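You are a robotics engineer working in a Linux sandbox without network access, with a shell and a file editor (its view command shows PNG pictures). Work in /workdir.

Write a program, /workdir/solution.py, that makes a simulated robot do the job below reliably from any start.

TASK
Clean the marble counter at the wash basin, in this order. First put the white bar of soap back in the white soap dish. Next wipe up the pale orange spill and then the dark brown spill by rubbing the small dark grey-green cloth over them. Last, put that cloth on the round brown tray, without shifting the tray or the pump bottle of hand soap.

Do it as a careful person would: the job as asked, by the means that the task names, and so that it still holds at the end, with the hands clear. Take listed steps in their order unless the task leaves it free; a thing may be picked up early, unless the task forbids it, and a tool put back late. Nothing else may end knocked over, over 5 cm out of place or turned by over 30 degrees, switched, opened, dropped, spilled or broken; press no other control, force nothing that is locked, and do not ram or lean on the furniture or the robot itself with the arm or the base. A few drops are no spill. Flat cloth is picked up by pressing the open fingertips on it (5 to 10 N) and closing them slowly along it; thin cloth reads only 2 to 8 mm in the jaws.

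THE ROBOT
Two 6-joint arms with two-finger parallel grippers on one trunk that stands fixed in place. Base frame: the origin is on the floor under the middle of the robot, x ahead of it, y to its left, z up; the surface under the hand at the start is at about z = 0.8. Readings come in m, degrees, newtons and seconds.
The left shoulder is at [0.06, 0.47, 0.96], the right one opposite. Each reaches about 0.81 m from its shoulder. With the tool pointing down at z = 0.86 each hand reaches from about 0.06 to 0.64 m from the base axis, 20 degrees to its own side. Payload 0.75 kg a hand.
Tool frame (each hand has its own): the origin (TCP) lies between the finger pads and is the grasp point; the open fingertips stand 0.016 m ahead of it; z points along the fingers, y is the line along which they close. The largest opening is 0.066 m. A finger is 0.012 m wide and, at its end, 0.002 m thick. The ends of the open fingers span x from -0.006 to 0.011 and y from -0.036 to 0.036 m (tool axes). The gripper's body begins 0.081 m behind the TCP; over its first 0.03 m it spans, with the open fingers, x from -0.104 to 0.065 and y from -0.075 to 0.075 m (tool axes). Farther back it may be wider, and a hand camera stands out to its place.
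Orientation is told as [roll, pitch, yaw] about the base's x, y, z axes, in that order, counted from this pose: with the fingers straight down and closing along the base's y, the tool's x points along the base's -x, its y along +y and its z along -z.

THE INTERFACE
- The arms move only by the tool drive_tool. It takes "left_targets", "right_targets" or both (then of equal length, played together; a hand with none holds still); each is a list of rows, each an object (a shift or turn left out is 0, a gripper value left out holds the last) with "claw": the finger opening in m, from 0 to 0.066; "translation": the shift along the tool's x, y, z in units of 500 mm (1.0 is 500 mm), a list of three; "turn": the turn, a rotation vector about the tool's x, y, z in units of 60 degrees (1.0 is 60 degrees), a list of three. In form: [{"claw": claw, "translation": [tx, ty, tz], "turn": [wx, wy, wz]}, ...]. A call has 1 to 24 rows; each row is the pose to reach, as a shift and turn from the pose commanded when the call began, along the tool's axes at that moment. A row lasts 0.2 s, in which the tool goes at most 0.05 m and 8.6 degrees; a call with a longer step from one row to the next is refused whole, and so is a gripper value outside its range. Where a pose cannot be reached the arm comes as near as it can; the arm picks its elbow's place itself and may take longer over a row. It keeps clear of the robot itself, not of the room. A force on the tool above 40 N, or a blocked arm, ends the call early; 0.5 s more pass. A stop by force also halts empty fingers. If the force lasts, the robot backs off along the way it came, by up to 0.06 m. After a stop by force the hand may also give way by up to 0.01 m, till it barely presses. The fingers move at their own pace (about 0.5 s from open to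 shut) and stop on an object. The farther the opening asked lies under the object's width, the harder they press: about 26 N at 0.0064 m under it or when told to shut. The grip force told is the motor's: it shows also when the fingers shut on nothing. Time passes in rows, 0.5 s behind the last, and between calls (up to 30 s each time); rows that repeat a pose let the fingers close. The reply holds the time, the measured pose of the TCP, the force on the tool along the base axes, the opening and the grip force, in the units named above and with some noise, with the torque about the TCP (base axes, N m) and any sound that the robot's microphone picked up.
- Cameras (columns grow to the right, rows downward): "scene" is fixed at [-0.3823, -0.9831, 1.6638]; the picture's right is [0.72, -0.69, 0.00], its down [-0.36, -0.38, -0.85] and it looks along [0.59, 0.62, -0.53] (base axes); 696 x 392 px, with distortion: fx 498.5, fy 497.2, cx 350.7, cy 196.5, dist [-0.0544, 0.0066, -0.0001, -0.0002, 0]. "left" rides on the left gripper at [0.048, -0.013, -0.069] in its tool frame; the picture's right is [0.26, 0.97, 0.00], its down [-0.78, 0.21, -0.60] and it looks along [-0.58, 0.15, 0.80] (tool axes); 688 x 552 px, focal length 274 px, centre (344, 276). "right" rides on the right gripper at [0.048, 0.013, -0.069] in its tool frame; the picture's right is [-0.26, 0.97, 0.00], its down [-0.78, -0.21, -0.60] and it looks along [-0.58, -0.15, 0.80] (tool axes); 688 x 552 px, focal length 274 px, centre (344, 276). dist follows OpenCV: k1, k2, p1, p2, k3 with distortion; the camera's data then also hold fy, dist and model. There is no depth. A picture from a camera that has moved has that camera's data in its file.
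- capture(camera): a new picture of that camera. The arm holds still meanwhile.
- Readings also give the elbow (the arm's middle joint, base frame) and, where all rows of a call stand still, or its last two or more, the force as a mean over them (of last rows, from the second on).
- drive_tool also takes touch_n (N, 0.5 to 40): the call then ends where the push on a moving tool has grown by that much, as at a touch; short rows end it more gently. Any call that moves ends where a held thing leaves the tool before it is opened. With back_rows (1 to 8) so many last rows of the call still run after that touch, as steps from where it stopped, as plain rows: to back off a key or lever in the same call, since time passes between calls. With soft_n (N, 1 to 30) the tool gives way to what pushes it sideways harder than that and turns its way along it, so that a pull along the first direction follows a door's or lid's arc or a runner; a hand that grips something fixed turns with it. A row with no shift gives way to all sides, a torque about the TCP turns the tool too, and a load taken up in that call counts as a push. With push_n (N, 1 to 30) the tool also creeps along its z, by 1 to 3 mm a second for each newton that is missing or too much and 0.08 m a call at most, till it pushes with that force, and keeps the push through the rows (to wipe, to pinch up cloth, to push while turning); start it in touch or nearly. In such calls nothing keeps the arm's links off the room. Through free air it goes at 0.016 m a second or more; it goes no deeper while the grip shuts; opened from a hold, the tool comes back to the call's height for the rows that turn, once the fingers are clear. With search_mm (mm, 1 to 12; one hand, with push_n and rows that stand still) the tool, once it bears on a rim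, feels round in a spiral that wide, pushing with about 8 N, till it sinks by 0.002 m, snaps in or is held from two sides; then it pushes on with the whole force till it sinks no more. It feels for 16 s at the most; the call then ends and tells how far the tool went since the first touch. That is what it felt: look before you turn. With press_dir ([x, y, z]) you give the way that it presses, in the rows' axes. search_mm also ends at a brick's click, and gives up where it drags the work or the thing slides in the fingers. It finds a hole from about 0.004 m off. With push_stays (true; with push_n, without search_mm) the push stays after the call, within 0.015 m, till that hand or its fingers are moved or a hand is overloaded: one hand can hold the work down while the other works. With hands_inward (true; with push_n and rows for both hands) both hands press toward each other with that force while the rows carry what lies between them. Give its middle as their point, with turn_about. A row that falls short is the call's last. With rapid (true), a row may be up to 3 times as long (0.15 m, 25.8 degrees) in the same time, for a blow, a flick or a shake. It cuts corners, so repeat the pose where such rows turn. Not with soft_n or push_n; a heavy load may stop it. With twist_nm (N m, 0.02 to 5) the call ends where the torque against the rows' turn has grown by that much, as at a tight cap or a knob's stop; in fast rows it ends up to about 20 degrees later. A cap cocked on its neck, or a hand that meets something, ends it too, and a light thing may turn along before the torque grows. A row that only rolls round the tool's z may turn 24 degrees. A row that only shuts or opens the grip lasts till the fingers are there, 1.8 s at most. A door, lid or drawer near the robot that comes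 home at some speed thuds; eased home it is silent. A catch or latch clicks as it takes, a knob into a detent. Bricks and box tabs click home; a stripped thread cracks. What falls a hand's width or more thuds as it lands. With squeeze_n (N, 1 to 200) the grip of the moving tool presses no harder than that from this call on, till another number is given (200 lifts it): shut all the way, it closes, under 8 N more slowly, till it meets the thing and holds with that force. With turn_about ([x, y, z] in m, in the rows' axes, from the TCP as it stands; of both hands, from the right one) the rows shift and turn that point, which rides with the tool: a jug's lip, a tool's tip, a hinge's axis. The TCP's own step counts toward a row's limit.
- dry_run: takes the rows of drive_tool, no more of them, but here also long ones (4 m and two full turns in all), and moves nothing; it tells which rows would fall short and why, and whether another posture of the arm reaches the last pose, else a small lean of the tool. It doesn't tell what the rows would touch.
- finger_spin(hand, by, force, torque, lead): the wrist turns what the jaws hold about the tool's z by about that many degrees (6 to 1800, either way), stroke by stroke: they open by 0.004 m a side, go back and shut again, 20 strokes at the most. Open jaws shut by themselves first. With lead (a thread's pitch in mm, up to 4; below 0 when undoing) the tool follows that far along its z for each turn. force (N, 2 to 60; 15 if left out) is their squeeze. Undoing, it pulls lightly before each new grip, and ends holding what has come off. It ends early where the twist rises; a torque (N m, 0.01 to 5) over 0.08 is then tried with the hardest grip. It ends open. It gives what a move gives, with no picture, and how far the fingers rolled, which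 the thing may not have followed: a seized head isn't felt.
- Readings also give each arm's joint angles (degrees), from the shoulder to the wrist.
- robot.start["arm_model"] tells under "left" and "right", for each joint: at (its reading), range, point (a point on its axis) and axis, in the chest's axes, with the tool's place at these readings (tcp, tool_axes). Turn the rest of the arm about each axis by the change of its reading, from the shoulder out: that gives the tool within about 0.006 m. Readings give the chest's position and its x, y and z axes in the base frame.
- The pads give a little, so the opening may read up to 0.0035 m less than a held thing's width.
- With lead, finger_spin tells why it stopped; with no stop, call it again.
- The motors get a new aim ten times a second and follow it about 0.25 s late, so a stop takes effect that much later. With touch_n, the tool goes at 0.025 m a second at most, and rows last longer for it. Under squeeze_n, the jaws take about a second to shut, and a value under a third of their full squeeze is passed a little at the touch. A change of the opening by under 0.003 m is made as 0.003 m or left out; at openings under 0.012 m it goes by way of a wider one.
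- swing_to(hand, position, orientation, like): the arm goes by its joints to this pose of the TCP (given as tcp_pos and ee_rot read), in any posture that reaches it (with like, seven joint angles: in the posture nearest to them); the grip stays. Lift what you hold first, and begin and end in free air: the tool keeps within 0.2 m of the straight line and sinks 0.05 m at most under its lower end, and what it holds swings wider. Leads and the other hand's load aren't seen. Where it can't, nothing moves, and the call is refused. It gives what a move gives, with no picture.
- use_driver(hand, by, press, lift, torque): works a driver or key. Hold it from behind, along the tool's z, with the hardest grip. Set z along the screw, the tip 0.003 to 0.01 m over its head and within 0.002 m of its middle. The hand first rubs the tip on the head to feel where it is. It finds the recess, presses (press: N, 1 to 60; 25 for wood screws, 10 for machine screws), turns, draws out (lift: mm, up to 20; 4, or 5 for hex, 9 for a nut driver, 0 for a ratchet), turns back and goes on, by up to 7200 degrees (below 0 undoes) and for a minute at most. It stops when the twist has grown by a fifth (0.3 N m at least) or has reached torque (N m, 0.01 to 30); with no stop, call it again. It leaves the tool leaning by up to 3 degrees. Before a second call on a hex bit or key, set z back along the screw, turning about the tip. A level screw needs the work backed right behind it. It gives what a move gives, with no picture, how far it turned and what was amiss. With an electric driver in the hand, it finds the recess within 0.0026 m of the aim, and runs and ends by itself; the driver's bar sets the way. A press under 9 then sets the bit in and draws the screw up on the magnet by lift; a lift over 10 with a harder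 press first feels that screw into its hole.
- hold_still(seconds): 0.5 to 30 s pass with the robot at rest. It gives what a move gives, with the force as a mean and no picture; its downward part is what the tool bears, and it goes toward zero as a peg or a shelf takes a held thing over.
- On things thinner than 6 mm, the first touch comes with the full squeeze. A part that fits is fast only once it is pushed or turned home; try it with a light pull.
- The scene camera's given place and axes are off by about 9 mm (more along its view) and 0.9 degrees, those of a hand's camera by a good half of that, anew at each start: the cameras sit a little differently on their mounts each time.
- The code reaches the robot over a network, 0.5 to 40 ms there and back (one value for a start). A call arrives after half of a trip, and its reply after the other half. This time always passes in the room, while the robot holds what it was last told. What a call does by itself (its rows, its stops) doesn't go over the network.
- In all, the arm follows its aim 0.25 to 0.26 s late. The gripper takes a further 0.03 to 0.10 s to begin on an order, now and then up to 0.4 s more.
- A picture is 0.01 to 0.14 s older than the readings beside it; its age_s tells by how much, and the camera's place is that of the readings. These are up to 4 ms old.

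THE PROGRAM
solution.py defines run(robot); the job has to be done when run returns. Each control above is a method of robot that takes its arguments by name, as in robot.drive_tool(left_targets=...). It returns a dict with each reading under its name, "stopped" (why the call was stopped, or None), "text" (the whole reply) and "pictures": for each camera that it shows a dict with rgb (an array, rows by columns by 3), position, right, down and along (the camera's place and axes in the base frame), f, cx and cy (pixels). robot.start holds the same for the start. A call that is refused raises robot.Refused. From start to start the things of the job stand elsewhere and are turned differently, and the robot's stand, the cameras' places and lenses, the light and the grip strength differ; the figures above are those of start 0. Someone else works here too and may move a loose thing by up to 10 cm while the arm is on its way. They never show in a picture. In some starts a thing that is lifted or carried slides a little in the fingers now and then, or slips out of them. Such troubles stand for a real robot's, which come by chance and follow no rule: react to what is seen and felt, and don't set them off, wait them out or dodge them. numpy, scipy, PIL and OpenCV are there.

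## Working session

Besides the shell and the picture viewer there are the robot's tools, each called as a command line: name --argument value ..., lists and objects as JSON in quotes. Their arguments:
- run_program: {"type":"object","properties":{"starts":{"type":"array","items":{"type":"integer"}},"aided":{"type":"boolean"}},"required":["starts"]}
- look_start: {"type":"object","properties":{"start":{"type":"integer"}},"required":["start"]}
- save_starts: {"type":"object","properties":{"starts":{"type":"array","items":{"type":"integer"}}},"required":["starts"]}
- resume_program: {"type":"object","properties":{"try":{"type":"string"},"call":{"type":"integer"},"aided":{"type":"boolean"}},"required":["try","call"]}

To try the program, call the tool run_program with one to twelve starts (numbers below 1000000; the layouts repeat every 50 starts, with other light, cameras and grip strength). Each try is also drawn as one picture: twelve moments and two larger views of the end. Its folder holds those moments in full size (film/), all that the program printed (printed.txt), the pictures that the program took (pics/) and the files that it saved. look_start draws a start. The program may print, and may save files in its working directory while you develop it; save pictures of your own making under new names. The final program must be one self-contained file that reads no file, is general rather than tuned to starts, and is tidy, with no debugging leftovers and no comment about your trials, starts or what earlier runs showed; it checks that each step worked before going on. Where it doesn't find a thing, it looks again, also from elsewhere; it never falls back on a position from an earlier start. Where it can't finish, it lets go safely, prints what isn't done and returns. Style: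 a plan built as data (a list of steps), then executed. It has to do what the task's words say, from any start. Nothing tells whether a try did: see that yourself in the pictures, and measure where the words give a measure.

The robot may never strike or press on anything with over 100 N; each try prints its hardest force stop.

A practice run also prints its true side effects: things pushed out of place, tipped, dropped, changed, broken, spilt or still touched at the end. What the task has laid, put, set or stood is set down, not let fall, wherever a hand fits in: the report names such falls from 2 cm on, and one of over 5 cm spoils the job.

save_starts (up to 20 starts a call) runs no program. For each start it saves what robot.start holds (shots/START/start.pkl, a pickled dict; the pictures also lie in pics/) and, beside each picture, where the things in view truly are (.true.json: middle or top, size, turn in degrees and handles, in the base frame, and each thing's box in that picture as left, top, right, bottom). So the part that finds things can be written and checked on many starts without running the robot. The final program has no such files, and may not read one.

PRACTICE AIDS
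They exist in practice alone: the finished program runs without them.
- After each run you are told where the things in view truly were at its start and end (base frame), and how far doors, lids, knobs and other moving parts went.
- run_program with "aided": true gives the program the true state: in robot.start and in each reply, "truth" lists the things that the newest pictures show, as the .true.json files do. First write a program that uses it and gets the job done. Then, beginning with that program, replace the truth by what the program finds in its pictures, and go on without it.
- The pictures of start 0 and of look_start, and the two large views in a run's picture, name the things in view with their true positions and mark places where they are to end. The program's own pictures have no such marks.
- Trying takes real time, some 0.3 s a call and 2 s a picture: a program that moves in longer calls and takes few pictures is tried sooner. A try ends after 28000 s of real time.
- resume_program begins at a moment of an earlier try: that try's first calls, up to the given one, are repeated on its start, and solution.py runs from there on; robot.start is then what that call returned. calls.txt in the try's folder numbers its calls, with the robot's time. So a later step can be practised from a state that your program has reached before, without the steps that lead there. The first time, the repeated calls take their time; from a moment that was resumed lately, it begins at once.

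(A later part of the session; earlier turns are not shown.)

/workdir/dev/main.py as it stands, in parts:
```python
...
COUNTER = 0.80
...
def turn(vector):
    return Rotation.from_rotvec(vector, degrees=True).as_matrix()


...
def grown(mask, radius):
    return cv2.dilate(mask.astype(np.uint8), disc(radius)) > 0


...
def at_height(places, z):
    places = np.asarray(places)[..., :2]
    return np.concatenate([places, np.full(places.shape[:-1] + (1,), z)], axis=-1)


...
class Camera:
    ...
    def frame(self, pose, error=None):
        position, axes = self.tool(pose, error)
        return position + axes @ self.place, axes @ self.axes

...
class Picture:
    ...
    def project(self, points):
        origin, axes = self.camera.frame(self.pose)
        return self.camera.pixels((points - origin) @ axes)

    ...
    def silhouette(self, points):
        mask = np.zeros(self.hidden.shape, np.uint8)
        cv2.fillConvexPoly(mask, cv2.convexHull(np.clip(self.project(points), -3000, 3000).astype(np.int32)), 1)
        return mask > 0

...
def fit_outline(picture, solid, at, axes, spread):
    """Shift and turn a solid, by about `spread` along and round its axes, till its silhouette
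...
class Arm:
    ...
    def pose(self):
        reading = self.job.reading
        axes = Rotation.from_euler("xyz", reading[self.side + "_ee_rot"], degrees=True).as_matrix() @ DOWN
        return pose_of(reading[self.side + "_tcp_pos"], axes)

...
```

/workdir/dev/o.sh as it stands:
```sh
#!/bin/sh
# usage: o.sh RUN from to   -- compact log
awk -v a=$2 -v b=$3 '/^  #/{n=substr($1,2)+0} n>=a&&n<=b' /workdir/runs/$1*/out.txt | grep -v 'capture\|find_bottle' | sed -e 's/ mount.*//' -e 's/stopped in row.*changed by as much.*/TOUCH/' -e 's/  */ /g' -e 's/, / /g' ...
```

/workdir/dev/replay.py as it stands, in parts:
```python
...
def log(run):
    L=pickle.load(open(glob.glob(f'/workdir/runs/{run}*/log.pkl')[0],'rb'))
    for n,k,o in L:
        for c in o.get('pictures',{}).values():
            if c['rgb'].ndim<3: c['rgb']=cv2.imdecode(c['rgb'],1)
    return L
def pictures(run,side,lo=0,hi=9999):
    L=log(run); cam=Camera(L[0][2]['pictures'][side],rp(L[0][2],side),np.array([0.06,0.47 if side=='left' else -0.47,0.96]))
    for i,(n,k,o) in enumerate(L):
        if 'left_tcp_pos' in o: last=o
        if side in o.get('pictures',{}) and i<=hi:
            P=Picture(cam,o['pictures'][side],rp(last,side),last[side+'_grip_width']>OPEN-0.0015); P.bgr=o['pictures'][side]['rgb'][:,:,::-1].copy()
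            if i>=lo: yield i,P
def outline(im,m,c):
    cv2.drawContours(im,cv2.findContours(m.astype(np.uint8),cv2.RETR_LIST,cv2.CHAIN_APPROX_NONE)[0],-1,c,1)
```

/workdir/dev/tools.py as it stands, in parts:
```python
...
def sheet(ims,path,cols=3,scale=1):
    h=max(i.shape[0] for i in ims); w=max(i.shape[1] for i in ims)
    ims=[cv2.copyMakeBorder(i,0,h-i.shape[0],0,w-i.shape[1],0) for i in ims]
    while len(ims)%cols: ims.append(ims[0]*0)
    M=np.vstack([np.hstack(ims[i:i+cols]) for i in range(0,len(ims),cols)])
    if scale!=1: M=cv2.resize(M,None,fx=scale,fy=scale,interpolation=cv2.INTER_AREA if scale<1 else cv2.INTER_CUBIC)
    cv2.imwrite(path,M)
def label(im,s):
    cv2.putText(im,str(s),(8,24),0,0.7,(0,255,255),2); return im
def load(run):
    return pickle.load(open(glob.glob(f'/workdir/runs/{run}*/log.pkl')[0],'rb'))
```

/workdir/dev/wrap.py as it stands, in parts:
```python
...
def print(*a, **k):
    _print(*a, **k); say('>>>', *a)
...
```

View /workdir/runs/010_start0/film.png

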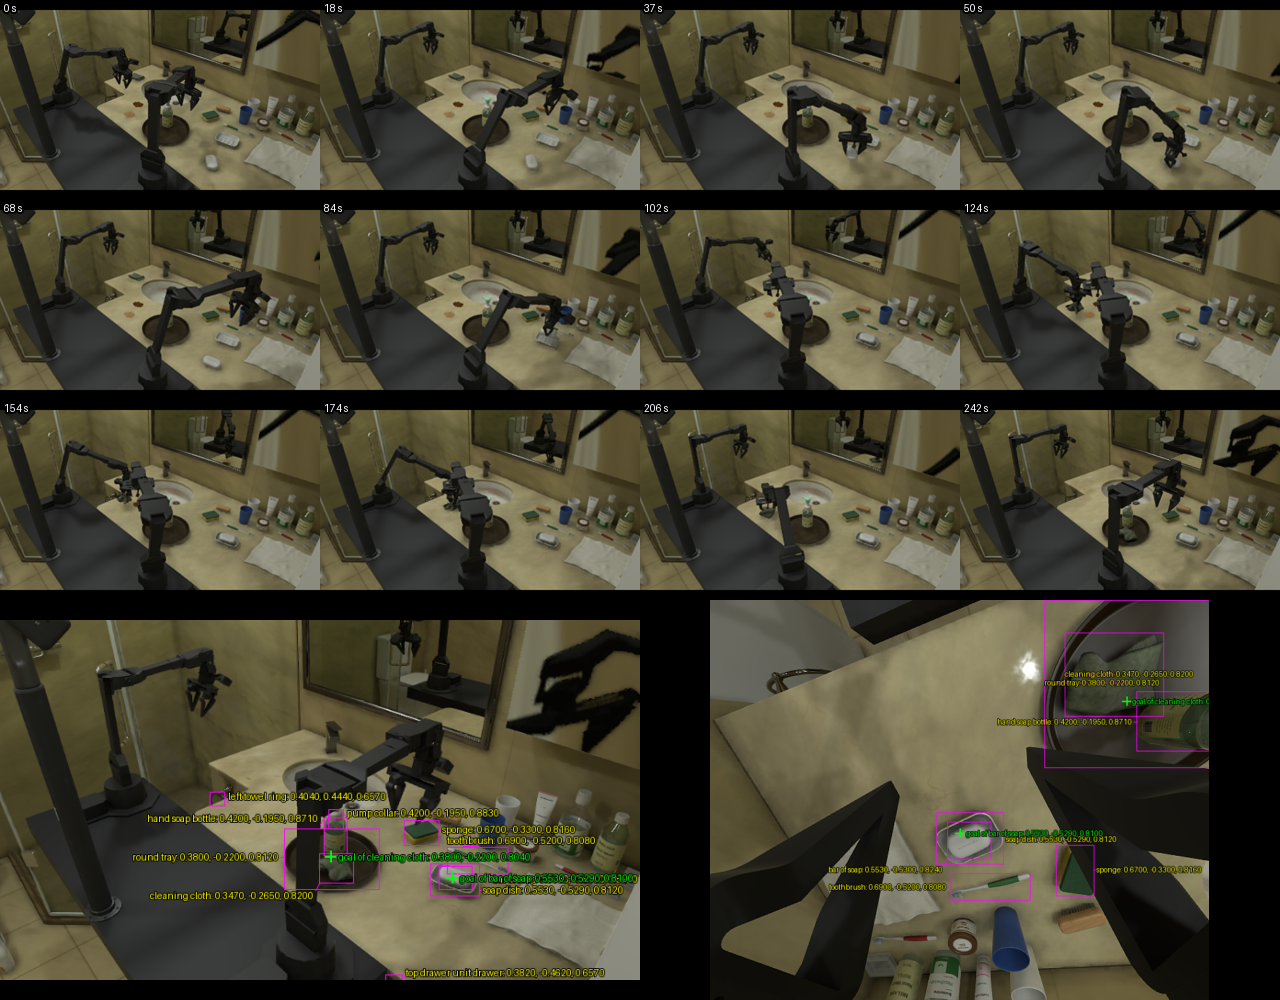

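```bash
cd /workdir; dev/o.sh 010_start11 8 45 | cut -c1-150; cat dev/show.py dev/replay.py
```

```text
 #8 t11.9 drive r 9 [0.3423 -0.1097 1.0927] [-0.1 -4.9 51.6] F [-12.0 -16.9 -11.4] w 0.0659 
 find_solid tray [ 0.4374 -0.1685 0.824 ] 0.9 err [0. 0. 0. 0. 0. 0.]
 #10 t13.6 drive r 5 [0.2367 -0.2217 1.0861] [-0.2 5.0 54.8] F [9.8 12.0 5.7] w 0.0659 
 find_solid tray [ 0.432 -0.1609 0.824 ] 0.0 err [-0. -0.1 3. 0. -0.3 -0. ]
 #12 t15.1 drive r 4 [0.3447 -0.2733 1.0902] [0.1 0.2 35.2] F [-12.5 -7.5 -8.8] w 0.0659 
 find_solid tray [ 0.4308 -0.1649 0.824 ] -1.6 err [-0.1 -0. 3.4 0.7 -0.1 0.4]
 #14 t17.3 drive r 7 [0.3792 -0.4698 1.0878] [1.0 14.9 0.4] F [-14.9 1.1 -10.8] w 0.0659 
 find_solid dish [ 0.6405 -0.4588 0.824 ] 55.1 err [-0.1 -0. 3.4 0.7 -0.1 0.4]
 #16 t21.1 drive r 14 [0.6373 -0.4605 0.9921] [-13.1 -7.4 58.9] F [-23.8 -1.0 -5.2] w 0.0659 
 find_solid dish None
>>> put the soap in the soap dish: the soap dish isnt where it was seen
 #18 t22.7 drive r 4 [0.5919 -0.4617 1.0657] [-11.7 -6.5 58.6] F [-2.2 1.0 -9.4] w 0.0659 
 #19 t25.4 drive r 11 [0.3865 -0.4699 1.0834] [0.8 15.6 0.5] F [18.1 0.2 5.7] w 0.0659 
 find_solid dish [ 0.6408 -0.459 0.824 ] 55.0 err [-0.1 -0. 3.4 0.7 -0.1 0.4]
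 #21 t29.3 drive r 14 [0.6335 -0.4609 1.0034] [-14.4 -8.5 58.8] F [7.0 -0.6 7.1] w 0.0659 
 find_solid dish None
>>> put the soap in the soap dish: the soap dish isnt where it was seen
 #23 t31.0 drive r 4 [0.5951 -0.4617 1.0677] [-12.2 -7.1 58.6] F [-0.8 0.8 -10.1] w 0.0659 
 #24 t33.7 drive r 11 [0.3851 -0.4712 1.0827] [0.8 15.8 0.3] F [17.1 -0.1 5.5] w 0.0659 
 find_solid dish [ 0.6407 -0.4586 0.824 ] 55.0 err [-0.1 -0. 3.4 0.7 -0.1 0.4]
 #26 t37.6 drive r 14 [0.6349 -0.4594 1.0022] [-14.2 -8.3 59.0] F [-7.6 -0.4 0.8] w 0.0659 
 find_solid dish None
>>> put the soap in the soap dish: the soap dish isnt where it was seen
 #28 t39.2 drive r 4 [0.5934 -0.4594 1.0706] [-12.4 -7.1 58.8] F [-1.9 0.6 -9.4] w 0.0659 
 #29 t42.0 drive r 11 [0.3855 -0.4711 1.0831] [1.0 15.7 0.5] F [17.1 -0.4 5.7] w 0.0659 
 find_solid dish [ 0.6411 -0.4588 0.824 ] 55.5 err [-0.1 -0. 3.4 0.7 -0.1 0.4]
 #31 t45.9 drive r 14 [0.635 -0.4582 1.0061] [-14.9 -8.3 59.4] F [5.9 -0.4 8.1] w 0.0659 
 find_solid dish None
>>> put the soap in the soap dish: the soap dish isnt where it was seen
 #33 t47.6 drive r 4 [0.5978 -0.459 1.0677] [-12.6 -6.9 59.1] F [-2.2 0.5 -9.7] w 0.0659 
 #34 t50.3 drive r 11 [0.3852 -0.469 1.0818] [0.7 15.7 0.5] F [18.5 -0.1 5.7] w 0.0659 
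 find_solid dish [ 0.6408 -0.4586 0.824 ] 55.2 err [-0.1 -0. 3.4 0.7 -0.1 0.4]
 #36 t54.1 drive r 14 [0.6347 -0.4572 1.0044] [-14.4 -8.7 59.1] F [3.9 -0.4 6.6] w 0.0659 
 find_solid dish None
>>> put the soap in the soap dish: the soap dish isnt where it was seen
 #38 t55.8 drive r 4 [0.5968 -0.4621 1.0658] [-12.2 -7.1 58.8] F [-3.4 0.7 -8.8] w 0.0659 
 #39 t58.5 drive r 11 [0.385 -0.4718 1.0827] [0.9 15.6 0.4] F [18.2 0.6 5.0] w 0.0659 
 find_solid dish [ 0.641 -0.4585 0.824 ] 55.2 err [-0.1 -0. 3.4 0.7 -0.2 0.4]
 #41 t62.4 drive r 14 [0.6336 -0.4569 0.9991] [-13.5 -7.7 59.0] F [-20.9 -1.0 -4.4] w 0.0659 
 find_solid dish None
>>> put the soap in the soap dish: the soap dish isnt where it was seen
 #43 t64.1 drive l 4 [0.3867 0.4728 1.0859] [-1.0 15.7 -0.3] F [17.9 -0.8 6.0] w 0.0659 
 #44 t65.4 drive r 4 [0.5935 -0.4575 1.0676] [-12.0 -6.8 58.9] F [-1.9 -0.5 -9.6] w 0.0659 
 #45 t68.2 drive r 11 [0.3843 -0.4687 1.0822] [0.9 15.9 0.4] F [17.3 0.6 5.8] w 0.0659 
>>> Not done: put the soap in the soap dish; get the spills into the right cameras view; wipe up the pale orange spill; wipe up the dark brown spill; 
import sys; sys.path.insert(0,'/workdir/dev')
from tools import *
run=sys.argv[1]; cams=sys.argv[2].split(','); lo=int(sys.argv[3]) if len(sys.argv)>3 else 0; hi=int(sys.argv[4]) if len(sys.argv)>4 else 9999
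scale=float(sys.argv[5]) if len(sys.argv)>5 else 0.6
ims=[]
for f in sorted(glob.glob(f'/workdir/runs/{run}*/pics/*.png')):
    b=f.split('/')[-1][:-4]; n,c=b.split('_')
    if c in cams and lo<=int(n)<=hi: ims.append(label(cv2.imread(f),b))
sheet(ims,'/workdir/viz/a.png',cols=max(2,int(round(2.4/scale))) if len(ims)>1 else 1,scale=scale)
print(len(ims))
"""Offline helpers: rebuild Pictures from a run's log."""
import sys; sys.path.insert(0,'/workdir/dev')
import importlib, main
from main import *
import pickle, glob
from tools import sheet, label
np.set_printoptions(precision=4,suppress=True,linewidth=200)
def rp(o,h): return pose_of(o[h+'_tcp_pos'],Rotation.from_euler('xyz',o[h+'_ee_rot'],degrees=True).as_matrix()@DOWN)
def log(run):
    L=pickle.load(open(glob.glob(f'/workdir/runs/{run}*/log.pkl')[0],'rb'))
    for n,k,o in L:
        for c in o.get('pictures',{}).values():
            if c['rgb'].ndim<3: c['rgb']=cv2.imdecode(c['rgb'],1)
    return L
def pictures(run,side,lo=0,hi=9999):
    L=log(run); cam=Camera(L[0][2]['pictures'][side],rp(L[0][2],side),np.array([0.06,0.47 if side=='left' else -0.47,0.96]))
    for i,(n,k,o) in enumerate(L):
        if 'left_tcp_pos' in o: last=o
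        if side in o.get('pictures',{}) and i<=hi:
            P=Picture(cam,o['pictures'][side],rp(last,side),last[side+'_grip_width']>OPEN-0.0015); P.bgr=o['pictures'][side]['rgb'][:,:,::-1].copy()
            if i>=lo: yield i,P
def outline(im,m,c):
    cv2.drawContours(im,cv2.findContours(m.astype(np.uint8),cv2.RETR_LIST,cv2.CHAIN_APPROX_NONE)[0],-1,c,1)
```

```bash
cd /workdir; dev/o.sh 010_start3 8 50 | grep -v drive | cut -c1-120; dev/o.sh 010_start0 10 50 | grep -v drive| cut -c1-120; cat > /tmp/b.py <<'E'
from replay import *
ims=[]
for run,ns in (('010_start11',[15,17]),('010_start3',range(14,32)),('010_start0',range(30,40))):
    for n,P in pictures(run,'right',min(ns),max(ns)):
        if n in ns:
            im=P.bgr.copy(); outline(im,P.white,(0,0,255)); ims.append(label(im,f'{run} {n}'))
print(len(ims))
sheet(ims,'/workdir/viz/a.png',cols=4,scale=0.55)
E
dev/py /tmp/b.py
```

```text
 find_solid tray [ 0.4079 -0.2028 0.824 ] -5.3 err [0. 0. 0. 0. 0. 0.]
 find_solid dish [ 0.538 -0.4912 0.824 ] 84.6 err [0. 0. 0. 0. 0. 0.]
 find_solid dish [ 0.5416 -0.5155 0.824 ] 84.6 err [ 0.4 -0.4 2.8 -2.1 -0.2 0.2]
 find_solid dish [ 0.5439 -0.5255 0.824 ] 81.2 err [ 0.5 -0.1 2.1 -4.7 -0.5 0.3]
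 find_solid dish None
>>> put the soap in the soap dish: the soap dish isnt where it was seen
 find_solid dish [ 0.5436 -0.5252 0.824 ] 83.5 err [ 0.6 -0.1 2.1 -4.8 -0.6 0.3]
 find_solid dish [ 0.5441 -0.5261 0.824 ] 82.9 err [ 0.4 -0.2 1.8 -5.4 -0.3 0.2]
 find_solid dish [ 0.5456 -0.5262 0.824 ] 82.3 err [ 0.7 -0.2 1.6 -5.4 -0.5 0.2]
 find_solid dish [ 0.5462 -0.5265 0.824 ] 81.9 err [ 0.8 -0.2 1.5 -5.4 -0.8 0. ]
 find_solid soap [ 0.3759 -0.451 0.815 ] 26.6 err [ 0.8 -0.2 1.5 -5.4 -0.8 0. ]
 find_solid soap [ 0.3781 -0.4482 0.815 ] 25.7 err [ 0.6 -0. 1.9 -5.2 -1. -0. ]
 find_solid soap [ 0.3768 -0.449 0.815 ] 25.0 err [ 0.6 0. 1.9 -5.2 -1. 0. ]
 find_solid soap None
 soap_on_dish None
>>> put the soap in the soap dish: the soap isnt where it was seen
 find_solid soap [ 0.377 -0.4488 0.815 ] 26.2 err [ 0.5 0.1 2. -5.1 -1.1 0. ]
 find_solid soap [ 0.3776 -0.4478 0.815 ] 25.3 err [ 0.5 0.1 2.1 -5.1 -1.1 0. ]
 find_solid soap [ 0.3764 -0.4491 0.815 ] 24.6 err [ 0.5 0.1 2.1 -5.2 -1.1 0.1]
 find_solid soap None
 soap_on_dish None
>>> put the soap in the soap dish: the soap isnt where it was seen
 find_solid soap [ 0.3766 -0.4488 0.815 ] 26.2 err [ 0.4 0.1 2.1 -5.2 -1.1 0.1]
 find_solid soap [ 0.3773 -0.4476 0.815 ] 25.2 err [ 0.4 0.2 2.2 -5.2 -1.1 0.1]
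 find_solid tray [ 0.376 -0.2055 0.824 ] -1.5 err [0. 0. 0. 0. 0. 0.]
 find_solid dish [ 0.565 -0.511 0.824] 106.6 err [0. 0. 0. 0. 0. 0.]
 find_solid dish [ 0.5618 -0.526 0.824 ] 106.8 err [ 0.1 0.3 1.9 -1.1 0.1 -0.1]
 find_solid dish [ 0.5573 -0.5282 0.824 ] 104.5 err [ 0.4 0.2 1.8 -1.7 0.9 -0.1]
 find_solid dish [ 0.5564 -0.5284 0.824 ] 104.4 err [ 0.6 0.2 1.7 -1.7 1.1 0. ]
 find_solid soap [ 0.3559 -0.5712 0.815 ] 46.4 err [ 0.6 0.2 1.7 -1.7 1.1 0. ]
 find_solid soap [ 0.3563 -0.5736 0.815 ] 45.4 err [ 0.6 0.1 1.6 -1.9 1.3 0.2]
 find_solid soap [ 0.3542 -0.5729 0.815 ] 46.0 err [ 0.5 0.1 1.7 -2. 1.4 0.7]
 find_solid soap [ 0.3546 -0.5729 0.815 ] 44.7 err [ 0.4 0. 1.7 -2.1 1.5 0.9]
 held_soap [-0.003 -0.0005 0.0119] (400 3)
 find_solid dish None
 held_soap [-0.0026 -0.0003 0.0119] (400 3)
 find_solid dish None
>>> put the soap in the soap dish: the soap dish isnt where it was seen
 find_solid dish [ 0.5561 -0.5297 0.824 ] 105.3 err [ 0.4 0. 1.7 -2. 1.5 1. ]
 find_solid dish [ 0.5561 -0.5299 0.824 ] 105.0 err [ 0.5 0.1 1.7 -1.9 1.5 1.1]
 find_solid dish [ 0.5558 -0.5293 0.824 ] 104.6 err [ 0.5 0.1 1.7 -1.9 1.5 1.2]
 find_solid dish [ 0.556 -0.5294 0.824 ] 104.4 err [ 0.5 0.1 1.7 -1.9 1.5 1.2]
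12
```

View /workdir/viz/a.png

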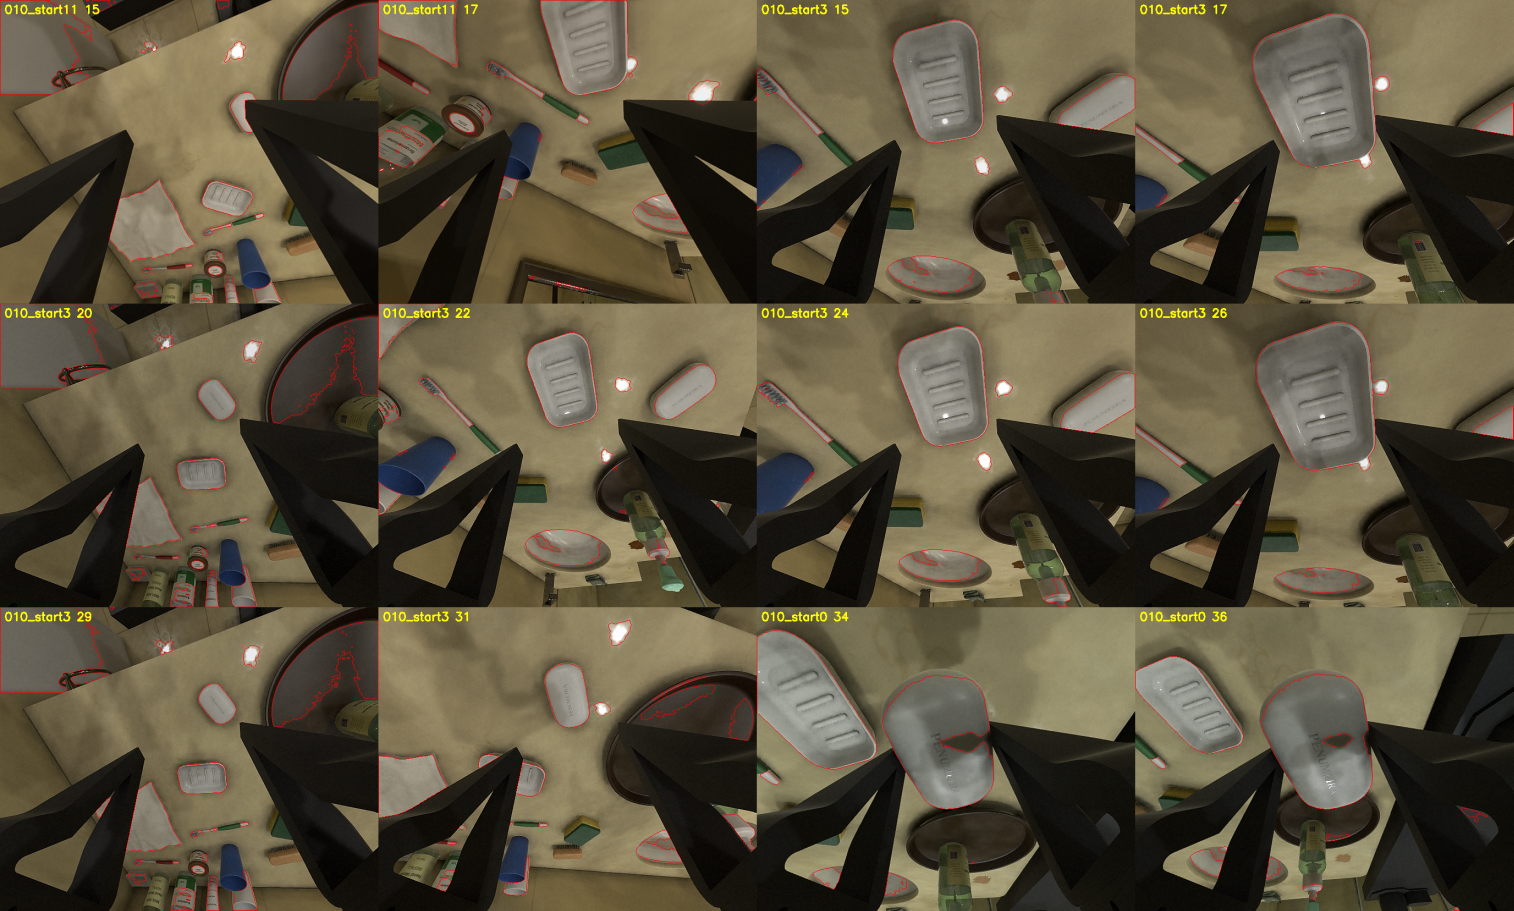

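```bash
cd /workdir; cat > dev/again.py <<'E'
"""Run the program against a run's logged replies (open loop)."""
from replay import *
class End(Exception): pass
class Fake:
    class Refused(Exception): pass
    def __init__(s,run,hi=9999): s.L=log(run); s.start=s.L[0][2]; s.n=0; s.hi=hi
    def __getattr__(s,name):
        def f(**kw):
            s.n+=1
            if s.n>=len(s.L) or s.n>s.hi or s.L[s.n][0]!=name: raise End((s.n,name))
            return s.L[s.n][2]
        return f
def again(run,hi=9999,hook=None):
    r=Fake(run,hi); main.ROBOT=r
    try: main.run(r)
    except End as e: print('end',e)
E
cat > /tmp/b.py <<'E'
from again import *
def fit_solid(picture, solid, guess, needed):
    z = COUNTER + solid.height
    at, axes, matched = fit_outline(picture, solid, guess.at, turn([0, 0, guess.yaw]),
                                    np.array([0.03, 0.03, 0.008 if needed > 0.4 else 0.001, 1, 1, 15]))
    view = picture.camera.frame(picture.pose)[0] - at_height(at, z)
    shape = picture.silhouette(at + solid.hull @ axes.T)
    ring = grown(shape, 9) & ~grown(shape, 4) & ~picture.hidden
    r=old(picture,solid,guess,needed)
    print(main.ROBOT.n,solid.name,guess.at[:2].round(3),at.round(3),'matched %.2f/%.1f dz %.3f/%.3f slant %.2f ring %.2f'%(matched,needed,at[2]-z,0.005+0.12*view[2],norm(view[:2])/view[2],(picture.marble | picture.glare)[ring].mean()),'OK' if r else '--')
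    return r
old=main.fit_solid; main.fit_solid=fit_solid
again('010_start3',38); again('010_start0',37)
E
dev/py /tmp/b.py 2>&1 | grep -v tray
```

```text
11 dish [ 0.538 -0.49 ] [ 0.542 -0.492  0.818] matched 1.06/0.7 dz -0.006/0.046 slant 0.59 ring 0.97 OK
13 dish [ 0.543 -0.504] [ 0.541 -0.51   0.819] matched 1.03/0.7 dz -0.005/0.035 slant 0.15 ring 0.78 OK
15 dish [ 0.546 -0.516] [ 0.544 -0.519  0.822] matched 1.05/0.7 dz -0.002/0.026 slant 0.27 ring 0.72 OK
17 dish [ 0.545 -0.521] [ 0.546 -0.526  0.823] matched 0.96/0.7 dz -0.001/0.020 slant 0.41 ring 0.59 --
put the soap in the soap dish: the soap dish isn't where it was seen
20 dish [ 0.542 -0.526] [ 0.543 -0.525  0.824] matched 1.06/0.7 dz 0.000/0.046 slant 0.61 ring 0.98 OK
22 dish [ 0.545 -0.526] [ 0.546 -0.525  0.823] matched 1.04/0.7 dz -0.001/0.034 slant 0.23 ring 0.84 OK
24 dish [ 0.547 -0.525] [ 0.545 -0.526  0.823] matched 1.04/0.7 dz -0.001/0.027 slant 0.29 ring 0.81 OK
26 dish [ 0.545 -0.521] [ 0.546 -0.526  0.823] matched 0.95/0.7 dz -0.001/0.021 slant 0.42 ring 0.61 OK
29 soap [ 0.375 -0.452] [ 0.376 -0.451  0.811] matched 0.93/0.7 dz -0.004/0.047 slant 0.07 ring 1.00 OK
31 soap [ 0.377 -0.451] [ 0.379 -0.449  0.813] matched 1.03/0.7 dz -0.002/0.033 slant 0.26 ring 0.79 OK
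33 soap [ 0.375 -0.447] [ 0.377 -0.449  0.813] matched 0.99/0.7 dz -0.002/0.025 slant 0.32 ring 0.68 OK
35 soap [ 0.381 -0.45 ] [ 0.377 -0.45   0.814] matched 0.95/0.7 dz -0.001/0.019 slant 0.46 ring 0.58 --
35 soap [ 0.57  -0.498] [ 0.607 -0.506  0.798] matched 0.55/0.7 dz -0.017/0.019 slant 2.45 ring 0.78 --
put the soap in the soap dish: the soap isn't where it was seen
38 soap [ 0.376 -0.451] [ 0.377 -0.449  0.811] matched 0.93/0.7 dz -0.004/0.047 slant 0.10 ring 1.00 OK
end (39, 'drive_tool')
13 dish [ 0.564 -0.512] [ 0.564 -0.511  0.826] matched 0.98/0.7 dz 0.002/0.046 slant 0.65 ring 0.97 OK
15 dish [ 0.565 -0.524] [ 0.563 -0.524  0.821] matched 1.04/0.7 dz -0.003/0.034 slant 0.27 ring 0.85 OK
17 dish [ 0.557 -0.53 ] [ 0.559 -0.528  0.822] matched 1.04/0.7 dz -0.002/0.025 slant 0.33 ring 0.88 OK
19 dish [ 0.558 -0.532] [ 0.557 -0.529  0.823] matched 1.03/0.7 dz -0.001/0.021 slant 0.40 ring 0.93 OK
22 soap [ 0.357 -0.571] [ 0.356 -0.573  0.809] matched 0.98/0.7 dz -0.006/0.047 slant 0.34 ring 1.00 OK
24 soap [ 0.355 -0.575] [ 0.358 -0.573  0.811] matched 1.03/0.7 dz -0.004/0.033 slant 0.24 ring 0.75 OK
26 soap [ 0.353 -0.572] [ 0.355 -0.573  0.812] matched 0.99/0.7 dz -0.003/0.024 slant 0.31 ring 0.64 OK
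28 soap [ 0.359 -0.573] [ 0.355 -0.573  0.813] matched 1.03/0.7 dz -0.002/0.019 slant 0.44 ring 0.64 OK
34 dish [ 0.558 -0.531] [ 0.558 -0.533  0.824] matched 0.65/0.7 dz -0.000/0.023 slant 0.96 ring 0.57 --
34 dish [ 0.556 -0.528] [ 0.558 -0.533  0.824] matched 0.65/0.3 dz -0.000/0.023 slant 0.95 ring 0.57 --
36 dish [ 0.555 -0.531] [ 0.559 -0.532  0.823] matched 0.86/0.7 dz -0.001/0.031 slant 0.86 ring 0.54 --
36 dish [ 0.556 -0.528] [ 0.559 -0.532  0.823] matched 0.86/0.3 dz -0.001/0.031 slant 0.86 ring 0.54 --
put the soap in the soap dish: the soap dish isn't where it was seen
end (38, 'drive_tool')
```

```bash
cd /workdir; dev/o.sh 010_start7 88 122 | cut -c1-170; python3 - <<'E'
import pickle
L=pickle.load(open('/workdir/runs/010_start7/log.pkl','rb'))
for i,(n,k,o) in enumerate(L):
    if 96<=i<=116 and 'left_joint angles' in o: print(i,n,o['left_joint angles'])
E
```

```text
 #88 t132.4 drive l 3 [0.396 0.1281 0.8369] [-0.8 -1.1 27.3] F [2.6 -1.2 5.8] w 0.014 
 #89 t133.7 drive l 5 {touch_n: 6} [0.3959 0.1283 0.8289] [-0.4 -1.0 27.3] F [6.1 -6.5 0.1] w 0.014 TOUCH
 #90 t135.0 drive l 4 {push_n: 5} [0.3985 0.1261 0.8291] [-1.3 -1.3 27.3] F [1.4 -1.7 7.9] w 0.014 
 #91 t140.3 drive l 24 {push_n: 5} [0.4966 0.0753 0.8273] [-1.5 -1.4 27.3] F [-18.0 16.7 5.0] w 0.014 
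 #92 t141.1 drive l 24 {push_n: 5} [0.5037 0.0577 0.8177] [-0.6 -1.0 27.2] F [-9.7 8.7 3.5] w 0.014 left hand out of reach approached as far as the arm can: row 1 (row 1:
 #93 t142.6 drive l 24 {push_n: 5} [0.4969 0.0503 0.8137] [-0.6 -1.1 27.3] F [-1.6 4.3 6.6] w 0.014 left hand out of reach approached as far as the arm can: row 5 (row 5:
 #94 t143.3 drive l 4 {push_n: 5} [0.5022 0.0448 0.8259] [-2.9 -1.9 27.4] F [9.9 -8.1 11.8] w 0.014 left hand out of reach approached as far as the arm can: row 1 (row 1:
 #95 t144.2 drive l 4 [0.4957 0.0493 0.8342] [-1.0 -1.2 27.3] F [-5.7 6.2 4.2] w 0.014 left hand out of reach approached as far as the arm can: row 2 (row 2: joint 2 at i
 #96 t145.6 drive l 4 [0.4876 0.0552 0.8371] [1.4 -0.3 27.2] F [12.9 -12.4 -4.9] w 0.014 left hand out of reach approached as far as the arm can: row 3 (row 3: joint 2 at
 #97 t146.5 drive l 4 [0.4884 0.0545 0.8559] [0.3 -0.7 27.2] F [14.1 -14.8 -5.9] w 0.014 left hand out of reach approached as far as the arm can: row 2 (row 2: the arm is
 #98 t147.4 drive l 3 [0.4857 0.0572 0.8733] [0.6 -0.5 27.3] F [-0.3 0.5 -7.3] w 0.014 left hand out of reach approached as far as the arm can: row 2 (row 2: the arm is s
 REFUSED swing_to it found no way there; nothing moved
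>>> wipe up the dark brown spill: it found no way there; nothing moved
 #99 t149.6 drive l 7 [0.4293 0.1659 0.8717] [-0.4 0.5 26.1] F [3.7 -3.7 -7.1] w 0.014 
 #100 t150.8 drive l 3 [0.4251 0.149 0.8545] [-1.8 -1.6 27.1] F [2.3 -1.8 5.5] w 0.014 
 #101 t151.8 drive l 5 {touch_n: 6} [0.4231 0.1493 0.8442] [-0.7 -1.2 27.0] F [4.5 -5.2 -3.5] w 0.014 TOUCH
 #102 t152.8 drive l 2 {touch_n: 9} [0.4252 0.1477 0.8441] [-1.4 -1.4 27.0] F [1.7 -1.5 1.6] w 0.014 
 #103 t154.1 drive l 4 {push_n: 5} [0.4279 0.1452 0.839] [-2.1 -1.7 27.0] F [1.1 -0.2 5.5] w 0.014 
 #104 t157.6 drive l 24 {push_n: 5} [0.5119 0.0628 0.822] [-1.4 -1.4 27.1] F [-10.7 9.7 1.1] w 0.014 left hand out of reach approached as far as the arm can: row 15 (row 
 #105 t158.4 drive l 24 {push_n: 5} [0.514 0.0603 0.821] [-2.1 -1.7 27.2] F [6.9 -4.6 2.2] w 0.014 left hand out of reach approached as far as the arm can: row 1 (row 1: 
 #106 t159.9 drive l 24 {push_n: 5} [0.5052 0.0558 0.8238] [-1.3 -1.6 27.2] F [-5.0 5.4 4.2] w 0.0143 left hand out of reach approached as far as the arm can: row 5 (row 
 #107 t160.6 drive l 4 {push_n: 5} [0.5083 0.0528 0.8261] [-2.5 -2.0 27.3] F [7.6 -5.9 6.0] w 0.014 left hand out of reach approached as far as the arm can: row 1 (row 1:
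 #108 t161.8 drive l 4 [0.4984 0.0589 0.8371] [0.2 -1.0 27.1] F [10.4 -8.0 -5.4] w 0.014 left hand out of reach approached as far as the arm can: row 3 (row 3: the arm is
 #109 t162.9 drive l 4 [0.4941 0.063 0.8738] [0.2 -1.0 27.2] F [4.7 -4.1 -7.0] w 0.014 left hand out of reach approached as far as the arm can: row 3 (row 3: the arm is s
 #110 t163.8 drive l 2 [0.4942 0.0627 0.9116] [-2.0 -1.8 27.3] F [-5.2 6.4 1.7] w 0.014 left hand out of reach approached as far as the arm can: row 2 (row 2: the arm is 
 REFUSED swing_to it found no way there; nothing moved
>>> wipe up the dark brown spill: it found no way there; nothing moved
 #111 t165.1 drive l 15 {touch_n: 6} [0.49 0.0644 0.8744] [1.3 -0.7 27.2] F [9.9 -10.1 -4.0] w 0.014 TOUCH
 #112 t166.6 drive l 10 {touch_n: 9} [0.4921 0.0625 0.8684] [0.8 -0.9 27.1] F [4.7 -4.9 1.4] w 0.014 TOUCH
 #113 t167.6 drive l 8 {touch_n: 12} [0.4908 0.0635 0.8555] [1.6 -0.5 27.1] F [15.7 -15.3 -3.4] w 0.014 TOUCH
 #114 t170.0 drive l 3 [0.4895 0.0647 0.8526] [1.9 -0.4 27.1] F [5.9 -5.8 -1.0] w 0.066 
 #115 t172.6 drive l 10 [0.3837 0.2216 1.074] [0.1 -0.8 27.1] F [12.6 -11.4 3.7] w 0.066 
 #116 t174.9 drive l 9 [0.4447 0.497 1.0508] [-9.5 7.2 -2.4] F [1.3 -0.5 1.9] w 0.066 stopped in row 9 (left hand): the force on the tool passed its limit at 40 N (the re
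>>> draw the hands back: stopped in row 9 (left hand): the force on the tool passed its limit at 40 N (the readings are from after the stop); the commanded pose is now th
 #117 t175.8 drive l 2 [0.4427 0.4971 1.0896] [-9.4 7.0 -2.6] F [-12.2 -2.8 -9.1] w 0.066 
 #118 t176.9 drive l 3 [0.3837 0.4709 1.0844] [0.1 15.2 0.1] F [15.8 2.6 4.6] w 0.066 
 #119 t179.9 drive r 12 [0.3758 -0.4674 1.0923] [0.7 13.0 0.2] F [-14.4 0.4 -7.9] w 0.066 
>>> Not done: wipe up the dark brown spill; pass the cloth to the right hand; put the cloth on the tray
96 drive_tool [44.4, 68.2, 0.0, 17.9, -0.7, 95.2, 71.5]
97 drive_tool [44.4, 66.1, 0.0, 18.4, -0.7, 95.6, 71.5]
98 drive_tool [44.4, 65.5, 0.0, 16.2, -0.7, 98.7, 71.5]
99 drive_tool [39.2, 30.1, 0.0, 83.1, 0.7, 66.6, 65.0]
100 drive_tool [41.6, 31.7, 0.0, 84.0, -0.9, 62.1, 69.0]
101 drive_tool [41.8, 32.9, 0.0, 84.0, -0.9, 62.0, 69.2]
102 drive_tool [41.8, 32.9, 0.0, 84.0, -0.9, 61.3, 69.1]
103 drive_tool [41.8, 33.5, 0.0, 84.0, -0.9, 59.9, 69.2]
104 drive_tool [42.3, 70.7, 0.0, 15.8, -0.8, 91.8, 69.3]
105 drive_tool [42.3, 71.8, 0.0, 13.8, -0.8, 91.9, 69.4]
106 drive_tool [43.3, 70.6, 0.0, 15.7, -1.0, 92.0, 70.4]
107 drive_tool [43.3, 71.0, 0.0, 14.4, -1.0, 91.7, 70.4]
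108 drive_tool [43.5, 69.5, 0.0, 15.3, -1.0, 95.1, 70.5]
109 drive_tool [43.5, 65.6, 0.0, 15.9, -1.0, 98.3, 70.5]
110 drive_tool [43.5, 63.0, 0.0, 13.8, -1.0, 100.7, 70.5]
111 drive_tool [43.7, 65.9, 0.0, 15.3, -1.0, 99.8, 70.7]
112 drive_tool [43.7, 65.9, 0.0, 16.5, -1.0, 98.1, 70.6]
113 drive_tool [43.7, 65.9, 0.0, 18.9, -1.0, 96.5, 70.6]
114 drive_tool [43.7, 65.2, 0.0, 20.9, -1.0, 95.6, 70.6]
115 drive_tool [37.9, 9.5, 0.0, 75.2, -0.7, 95.1, 64.9]
116 drive_tool [-8.2, 10.9, 0.0, 78.6, 8.1, 99.3, -9.3]
```

```bash
cd /workdir; python3 - <<'E'
import pickle
L=pickle.load(open('/workdir/runs/010_start7/log.pkl','rb'))
for i in (92,98,116):
    n,k,o=L[i]; print(i,o['stopped'],'\n'.join(l for l in o['text'].split('\n') if not l.startswith(('right','chest'))))
print(L[116][1]['left_targets'][-1],len(L[116][1]['left_targets']))
L=pickle.load(open('/workdir/runs/010_start19/log.pkl','rb'))
for i in range(112,118):
    n,k,o=L[i]; print(i,o['time'],o['left_tcp_pos'],o['left_ee_rot'],o['left_joint angles'],o['stopped'])
E
dev/o.sh 010_start13 104 208 | cut -c1-150 | awk '!/drive/ || NR<25'
```

```text
92 None time: 141.1
left_tcp_pos: [0.5037, 0.0577, 0.8177]
left_ee_rot: [-0.6, -1.0, 27.2]
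left_contact_force: [-9.7, 8.7, 3.5]
left_moment: [-0.02, -0.07, -0.06]
left_grip_width: 0.014
left_grip_force: 28.1
left_joint angles: [43.2, 71.0, 0.0, 15.9, -0.7, 92.2, 70.3]
left_elbow: [0.281, 0.263, 1.001]
left hand out of reach, approached as far as the arm can: row 1 (row 1: joint 2 at its end (1 is at the shoulder); short by 0.002 m and 0.0 degrees)
left joints allow a turn about the tool's z of: [240.0, -100.0]
98 None time: 147.4
left_tcp_pos: [0.4857, 0.0572, 0.8733]
left_ee_rot: [0.6, -0.5, 27.3]
left_contact_force: [-0.3, 0.5, -7.3]
left_moment: [-0.18, -0.33, -0.03]
left_grip_width: 0.014
left_grip_force: 28.7
left_joint angles: [44.4, 65.5, 0.0, 16.2, -0.7, 98.7, 71.5]
left_elbow: [0.2731, 0.262, 1.0299]
left hand out of reach, approached as far as the arm can: row 2 (row 2: the arm is stretched; short by 0.011 m and 0.0 degrees)
left joints allow a turn about the tool's z of: [240.0, -100.0]
116 stopped in row 9 (left hand): the force on the tool passed its limit at 40 N (the readings are from after the stop); the commanded pose is now the measured one time: 174.9
left_tcp_pos: [0.4447, 0.497, 1.0508]
left_ee_rot: [-9.5, 7.2, -2.4]
left_contact_force: [1.3, -0.5, 1.9]
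left_moment: [0.08, 0.0, 0.06]
left_grip_width: 0.066
left_grip_force: 0.0
left_joint angles: [-8.2, 10.9, 0.0, 78.6, 8.1, 99.3, -9.3]
left_elbow: [0.1742, 0.4859, 1.2432]
left joints allow a turn about the tool's z of: [160.0, -180.0]
stops so far: 1, the hardest at 40 N
stopped in row 9 (left hand): the force on the tool passed its limit at 40 N (the readings are from after the stop); the commanded pose is now the measured one
{'translation': [-0.438762441923353, 0.538007890558469, 0.09443375695514183], 'turn': [0.09760212866754285, 0.19849250455849693, 0.5113246229108915]} 9
112 166.9 [0.4975, 0.0558, 0.8495] [-2.8, 2.9, 26.2] [42.2, 65.5, 0.0, 21.0, 3.8, 92.0, 68.6] stopped in row 6 (left hand): the force on the tool changed by as much as was asked; the commanded pose now lies on the row's line, as far along as the tool got
113 168.2 [0.4955, 0.0573, 0.8466] [-1.9, 3.3, 26.2] [42.2, 66.4, 0.0, 19.7, 3.8, 93.3, 68.7] None
114 170.7 [0.3699, 0.1701, 1.073] [-2.7, 3.0, 26.5] [42.3, 13.5, 0.0, 70.0, 3.8, 95.1, 69.2] None
115 173.3 [0.411, 0.5126, 1.0825] [-3.1, 5.1, 1.2] [-8.3, 2.6, 0.0, 82.7, 2.4, 100.1, -6.6] stopped in row 10 (left hand): the force on the tool passed its limit at 40 N (the readings are from after the stop); the commanded pose is now the measured one
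116 174.0 [0.4099, 0.5124, 1.0868] [-3.0, 5.2, 1.2] [-8.3, 2.6, 0.0, 81.9, 2.4, 101.1, -6.6] None
117 175.2 [0.3814, 0.4708, 1.0891] [0.0, 14.5, 0.5] [-0.2, 2.5, 0.0, 82.7, 0.0, 109.4, 0.2] None
 #104 t161.9 drive r 5 [0.2337 -0.2177 1.0871] [0.2 6.3 55.2] F [9.3 11.5 4.3] w 0.0658 
 find_cloth None
 #106 t163.5 drive r 4 [0.3396 -0.2681 1.0916] [0.0 1.2 35.6] F [-10.8 -6.8 -6.8] w 0.0658 
 find_cloth None
 #108 t165.0 drive r 4 [0.475 -0.2735 1.0904] [-0.1 -4.0 25.3] F [-18.6 -9.2 -11.2] w 0.0658 
 find_cloth None
 #110 t167.0 drive r 6 [0.386 -0.4676 1.0844] [0.1 16.7 0.2] F [17.3 1.4 4.9] w 0.0658 
 find_cloth None
 #112 t168.5 drive r 4 [0.4781 -0.4677 1.0922] [0.1 6.5 0.2] F [-16.8 -0.3 -8.2] w 0.0658 
 find_cloth None
 #114 t170.2 drive r 5 [0.5624 -0.4676 1.0741] [0.1 -17.0 0.1] F [19.7 -0.1 6.4] w 0.0658 
 find_cloth None
 #116 t172.3 drive r 7 [0.4108 -0.6297 1.0832] [0.1 11.6 -24.9] F [3.9 -0.9 -1.4] w 0.0658 
 find_cloth None
 #118 t174.0 drive r 5 [0.5285 -0.6386 1.0899] [-0.1 -13.2 -20.0] F [-17.8 5.8 -8.3] w 0.0658 
 find_cloth None
>>> put the cloth on the tray: the cloth wasnt found
 #120 t177.0 drive r 12 [0.2915 -0.2503 1.1486] [0.1 -12.4 43.2] F [-3.3 -5.1 -10.3] w 0.0658 
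 find_solid tray [ 0.3797 -0.1712 0.824 ] 1.7 err [-0. -0.8 -0.8 -0.3 1. 2.4]
 #122 t178.8 drive r 5 [0.3443 -0.1075 1.0905] [0.0 -4.2 51.7] F [-12.6 -16.2 -10.9] w 0.0658 
 find_cloth None
 #124 t180.6 drive r 5 [0.234 -0.2194 1.0876] [0.1 6.6 55.1] F [7.8 11.1 4.8] w 0.0658 
 find_cloth None
 #126 t182.2 drive r 4 [0.344 -0.2683 1.0932] [0.0 1.1 35.6] F [-11.1 -7.6 -5.9] w 0.0658 
 find_cloth None
 find_cloth None
 find_cloth None
 find_cloth None
 find_cloth None
 find_cloth None
 find_cloth None
>>> put the cloth on the tray: the cloth wasnt found
 find_solid tray [ 0.3797 -0.1721 0.824 ] -0.5 err [-0. -0.8 -0.8 -0.3 1. 2.4]
 find_cloth None
 find_cloth None
 find_cloth None
 find_cloth None
 find_cloth None
 find_cloth None
 find_cloth None
 find_cloth None
 find_cloth None
>>> put the cloth on the tray: the cloth wasnt found
 find_solid tray [ 0.3793 -0.1712 0.824 ] 0.7 err [-0. -0.8 -0.8 -0.3 1. 2.5]
 find_cloth None
 find_cloth [0.3174 0.1238 0.812 ] 0.0 1234 err [-0. -0.8 -0.8 -0.3 1. 2.5]
 find_cloth [0.3137 0.1242 0.812 ] 0.0 1562 err [-0. -0.8 -0.8 -0.3 1.1 2.5]
 find_cloth [0.3138 0.1286 0.812 ] 0.0 1716 err [-0. -0.8 -0.8 -0.3 1.1 2.5]
 cloth_share 0.1947069943289225
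>>> put the cloth on the tray: the cloth isnt under the fingers
 find_solid tray [ 0.3794 -0.1716 0.824 ] 0.1 err [-0. -0.8 -0.8 -0.3 1.1 2.5]
 find_cloth None
 find_cloth [0.3163 0.1171 0.812 ] 0.0 1349 err [-0. -0.8 -0.8 -0.3 1.1 2.5]
 find_cloth [0.3134 0.1205 0.812 ] 0.0 1666 err [-0. -0.8 -0.8 -0.3 1.1 2.5]
 find_cloth [0.3131 0.1227 0.812 ] 0.0 1756 err [-0. -0.8 -0.8 -0.3 1.1 2.5]
 cloth_share 0.8090737240075614
 #195 t257.0 swing r 0 [0.3135 0.1104 0.8728] [0.5 -23.7 65.8] F [9.7 21.4 -0.8] w 0.0189 
 find_solid tray [ 0.3791 -0.1719 0.824 ] -1.6 err [-0. -0.8 -0.8 -0.3 1.1 2.6]
 find_cloth [ 0.3424 -0.2189 0.812 ] 0.0 1951 err [-0. -0.8 -0.8 -0.3 1.1 2.2]
>>> The job is done.
```

```bash
cd /workdir; cat > /tmp/b.py <<'E'
from replay import *
ims=[]
for run in ('010_start7',):
    for n,P in pictures(run,'left'):
        im=P.bgr.copy()
        for y in np.arange(0.4,0.71,0.05):
            pts=P.project(np.array([[x,y,0.8] for x in np.linspace(0.3,0.9,30)])).astype(np.int32)
            cv2.polylines(im,[pts],False,(0,0,255) if abs(y-.55)<.01 else (255,0,0),1)
        ims.append(label(im,f'{run} {n} {P.pose.round(2)}'))
ims=ims[2:5]
ims.append(cv2.resize(cv2.imread('/workdir/runs/010_start7/pics/000_scene.png'),(688,552)))
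sheet(ims,'/workdir/viz/a.png',cols=2,scale=1)
E
dev/py /tmp/b.py; ls runs/010_start7/film
```

```text
00_0s.png
01_12s.png
02_30s.png
03_43s.png
04_57s.png
05_76s.png
06_94s.png
07_112s.png
08_125s.png
09_140s.png
10_167s.png
11_180s.png
```

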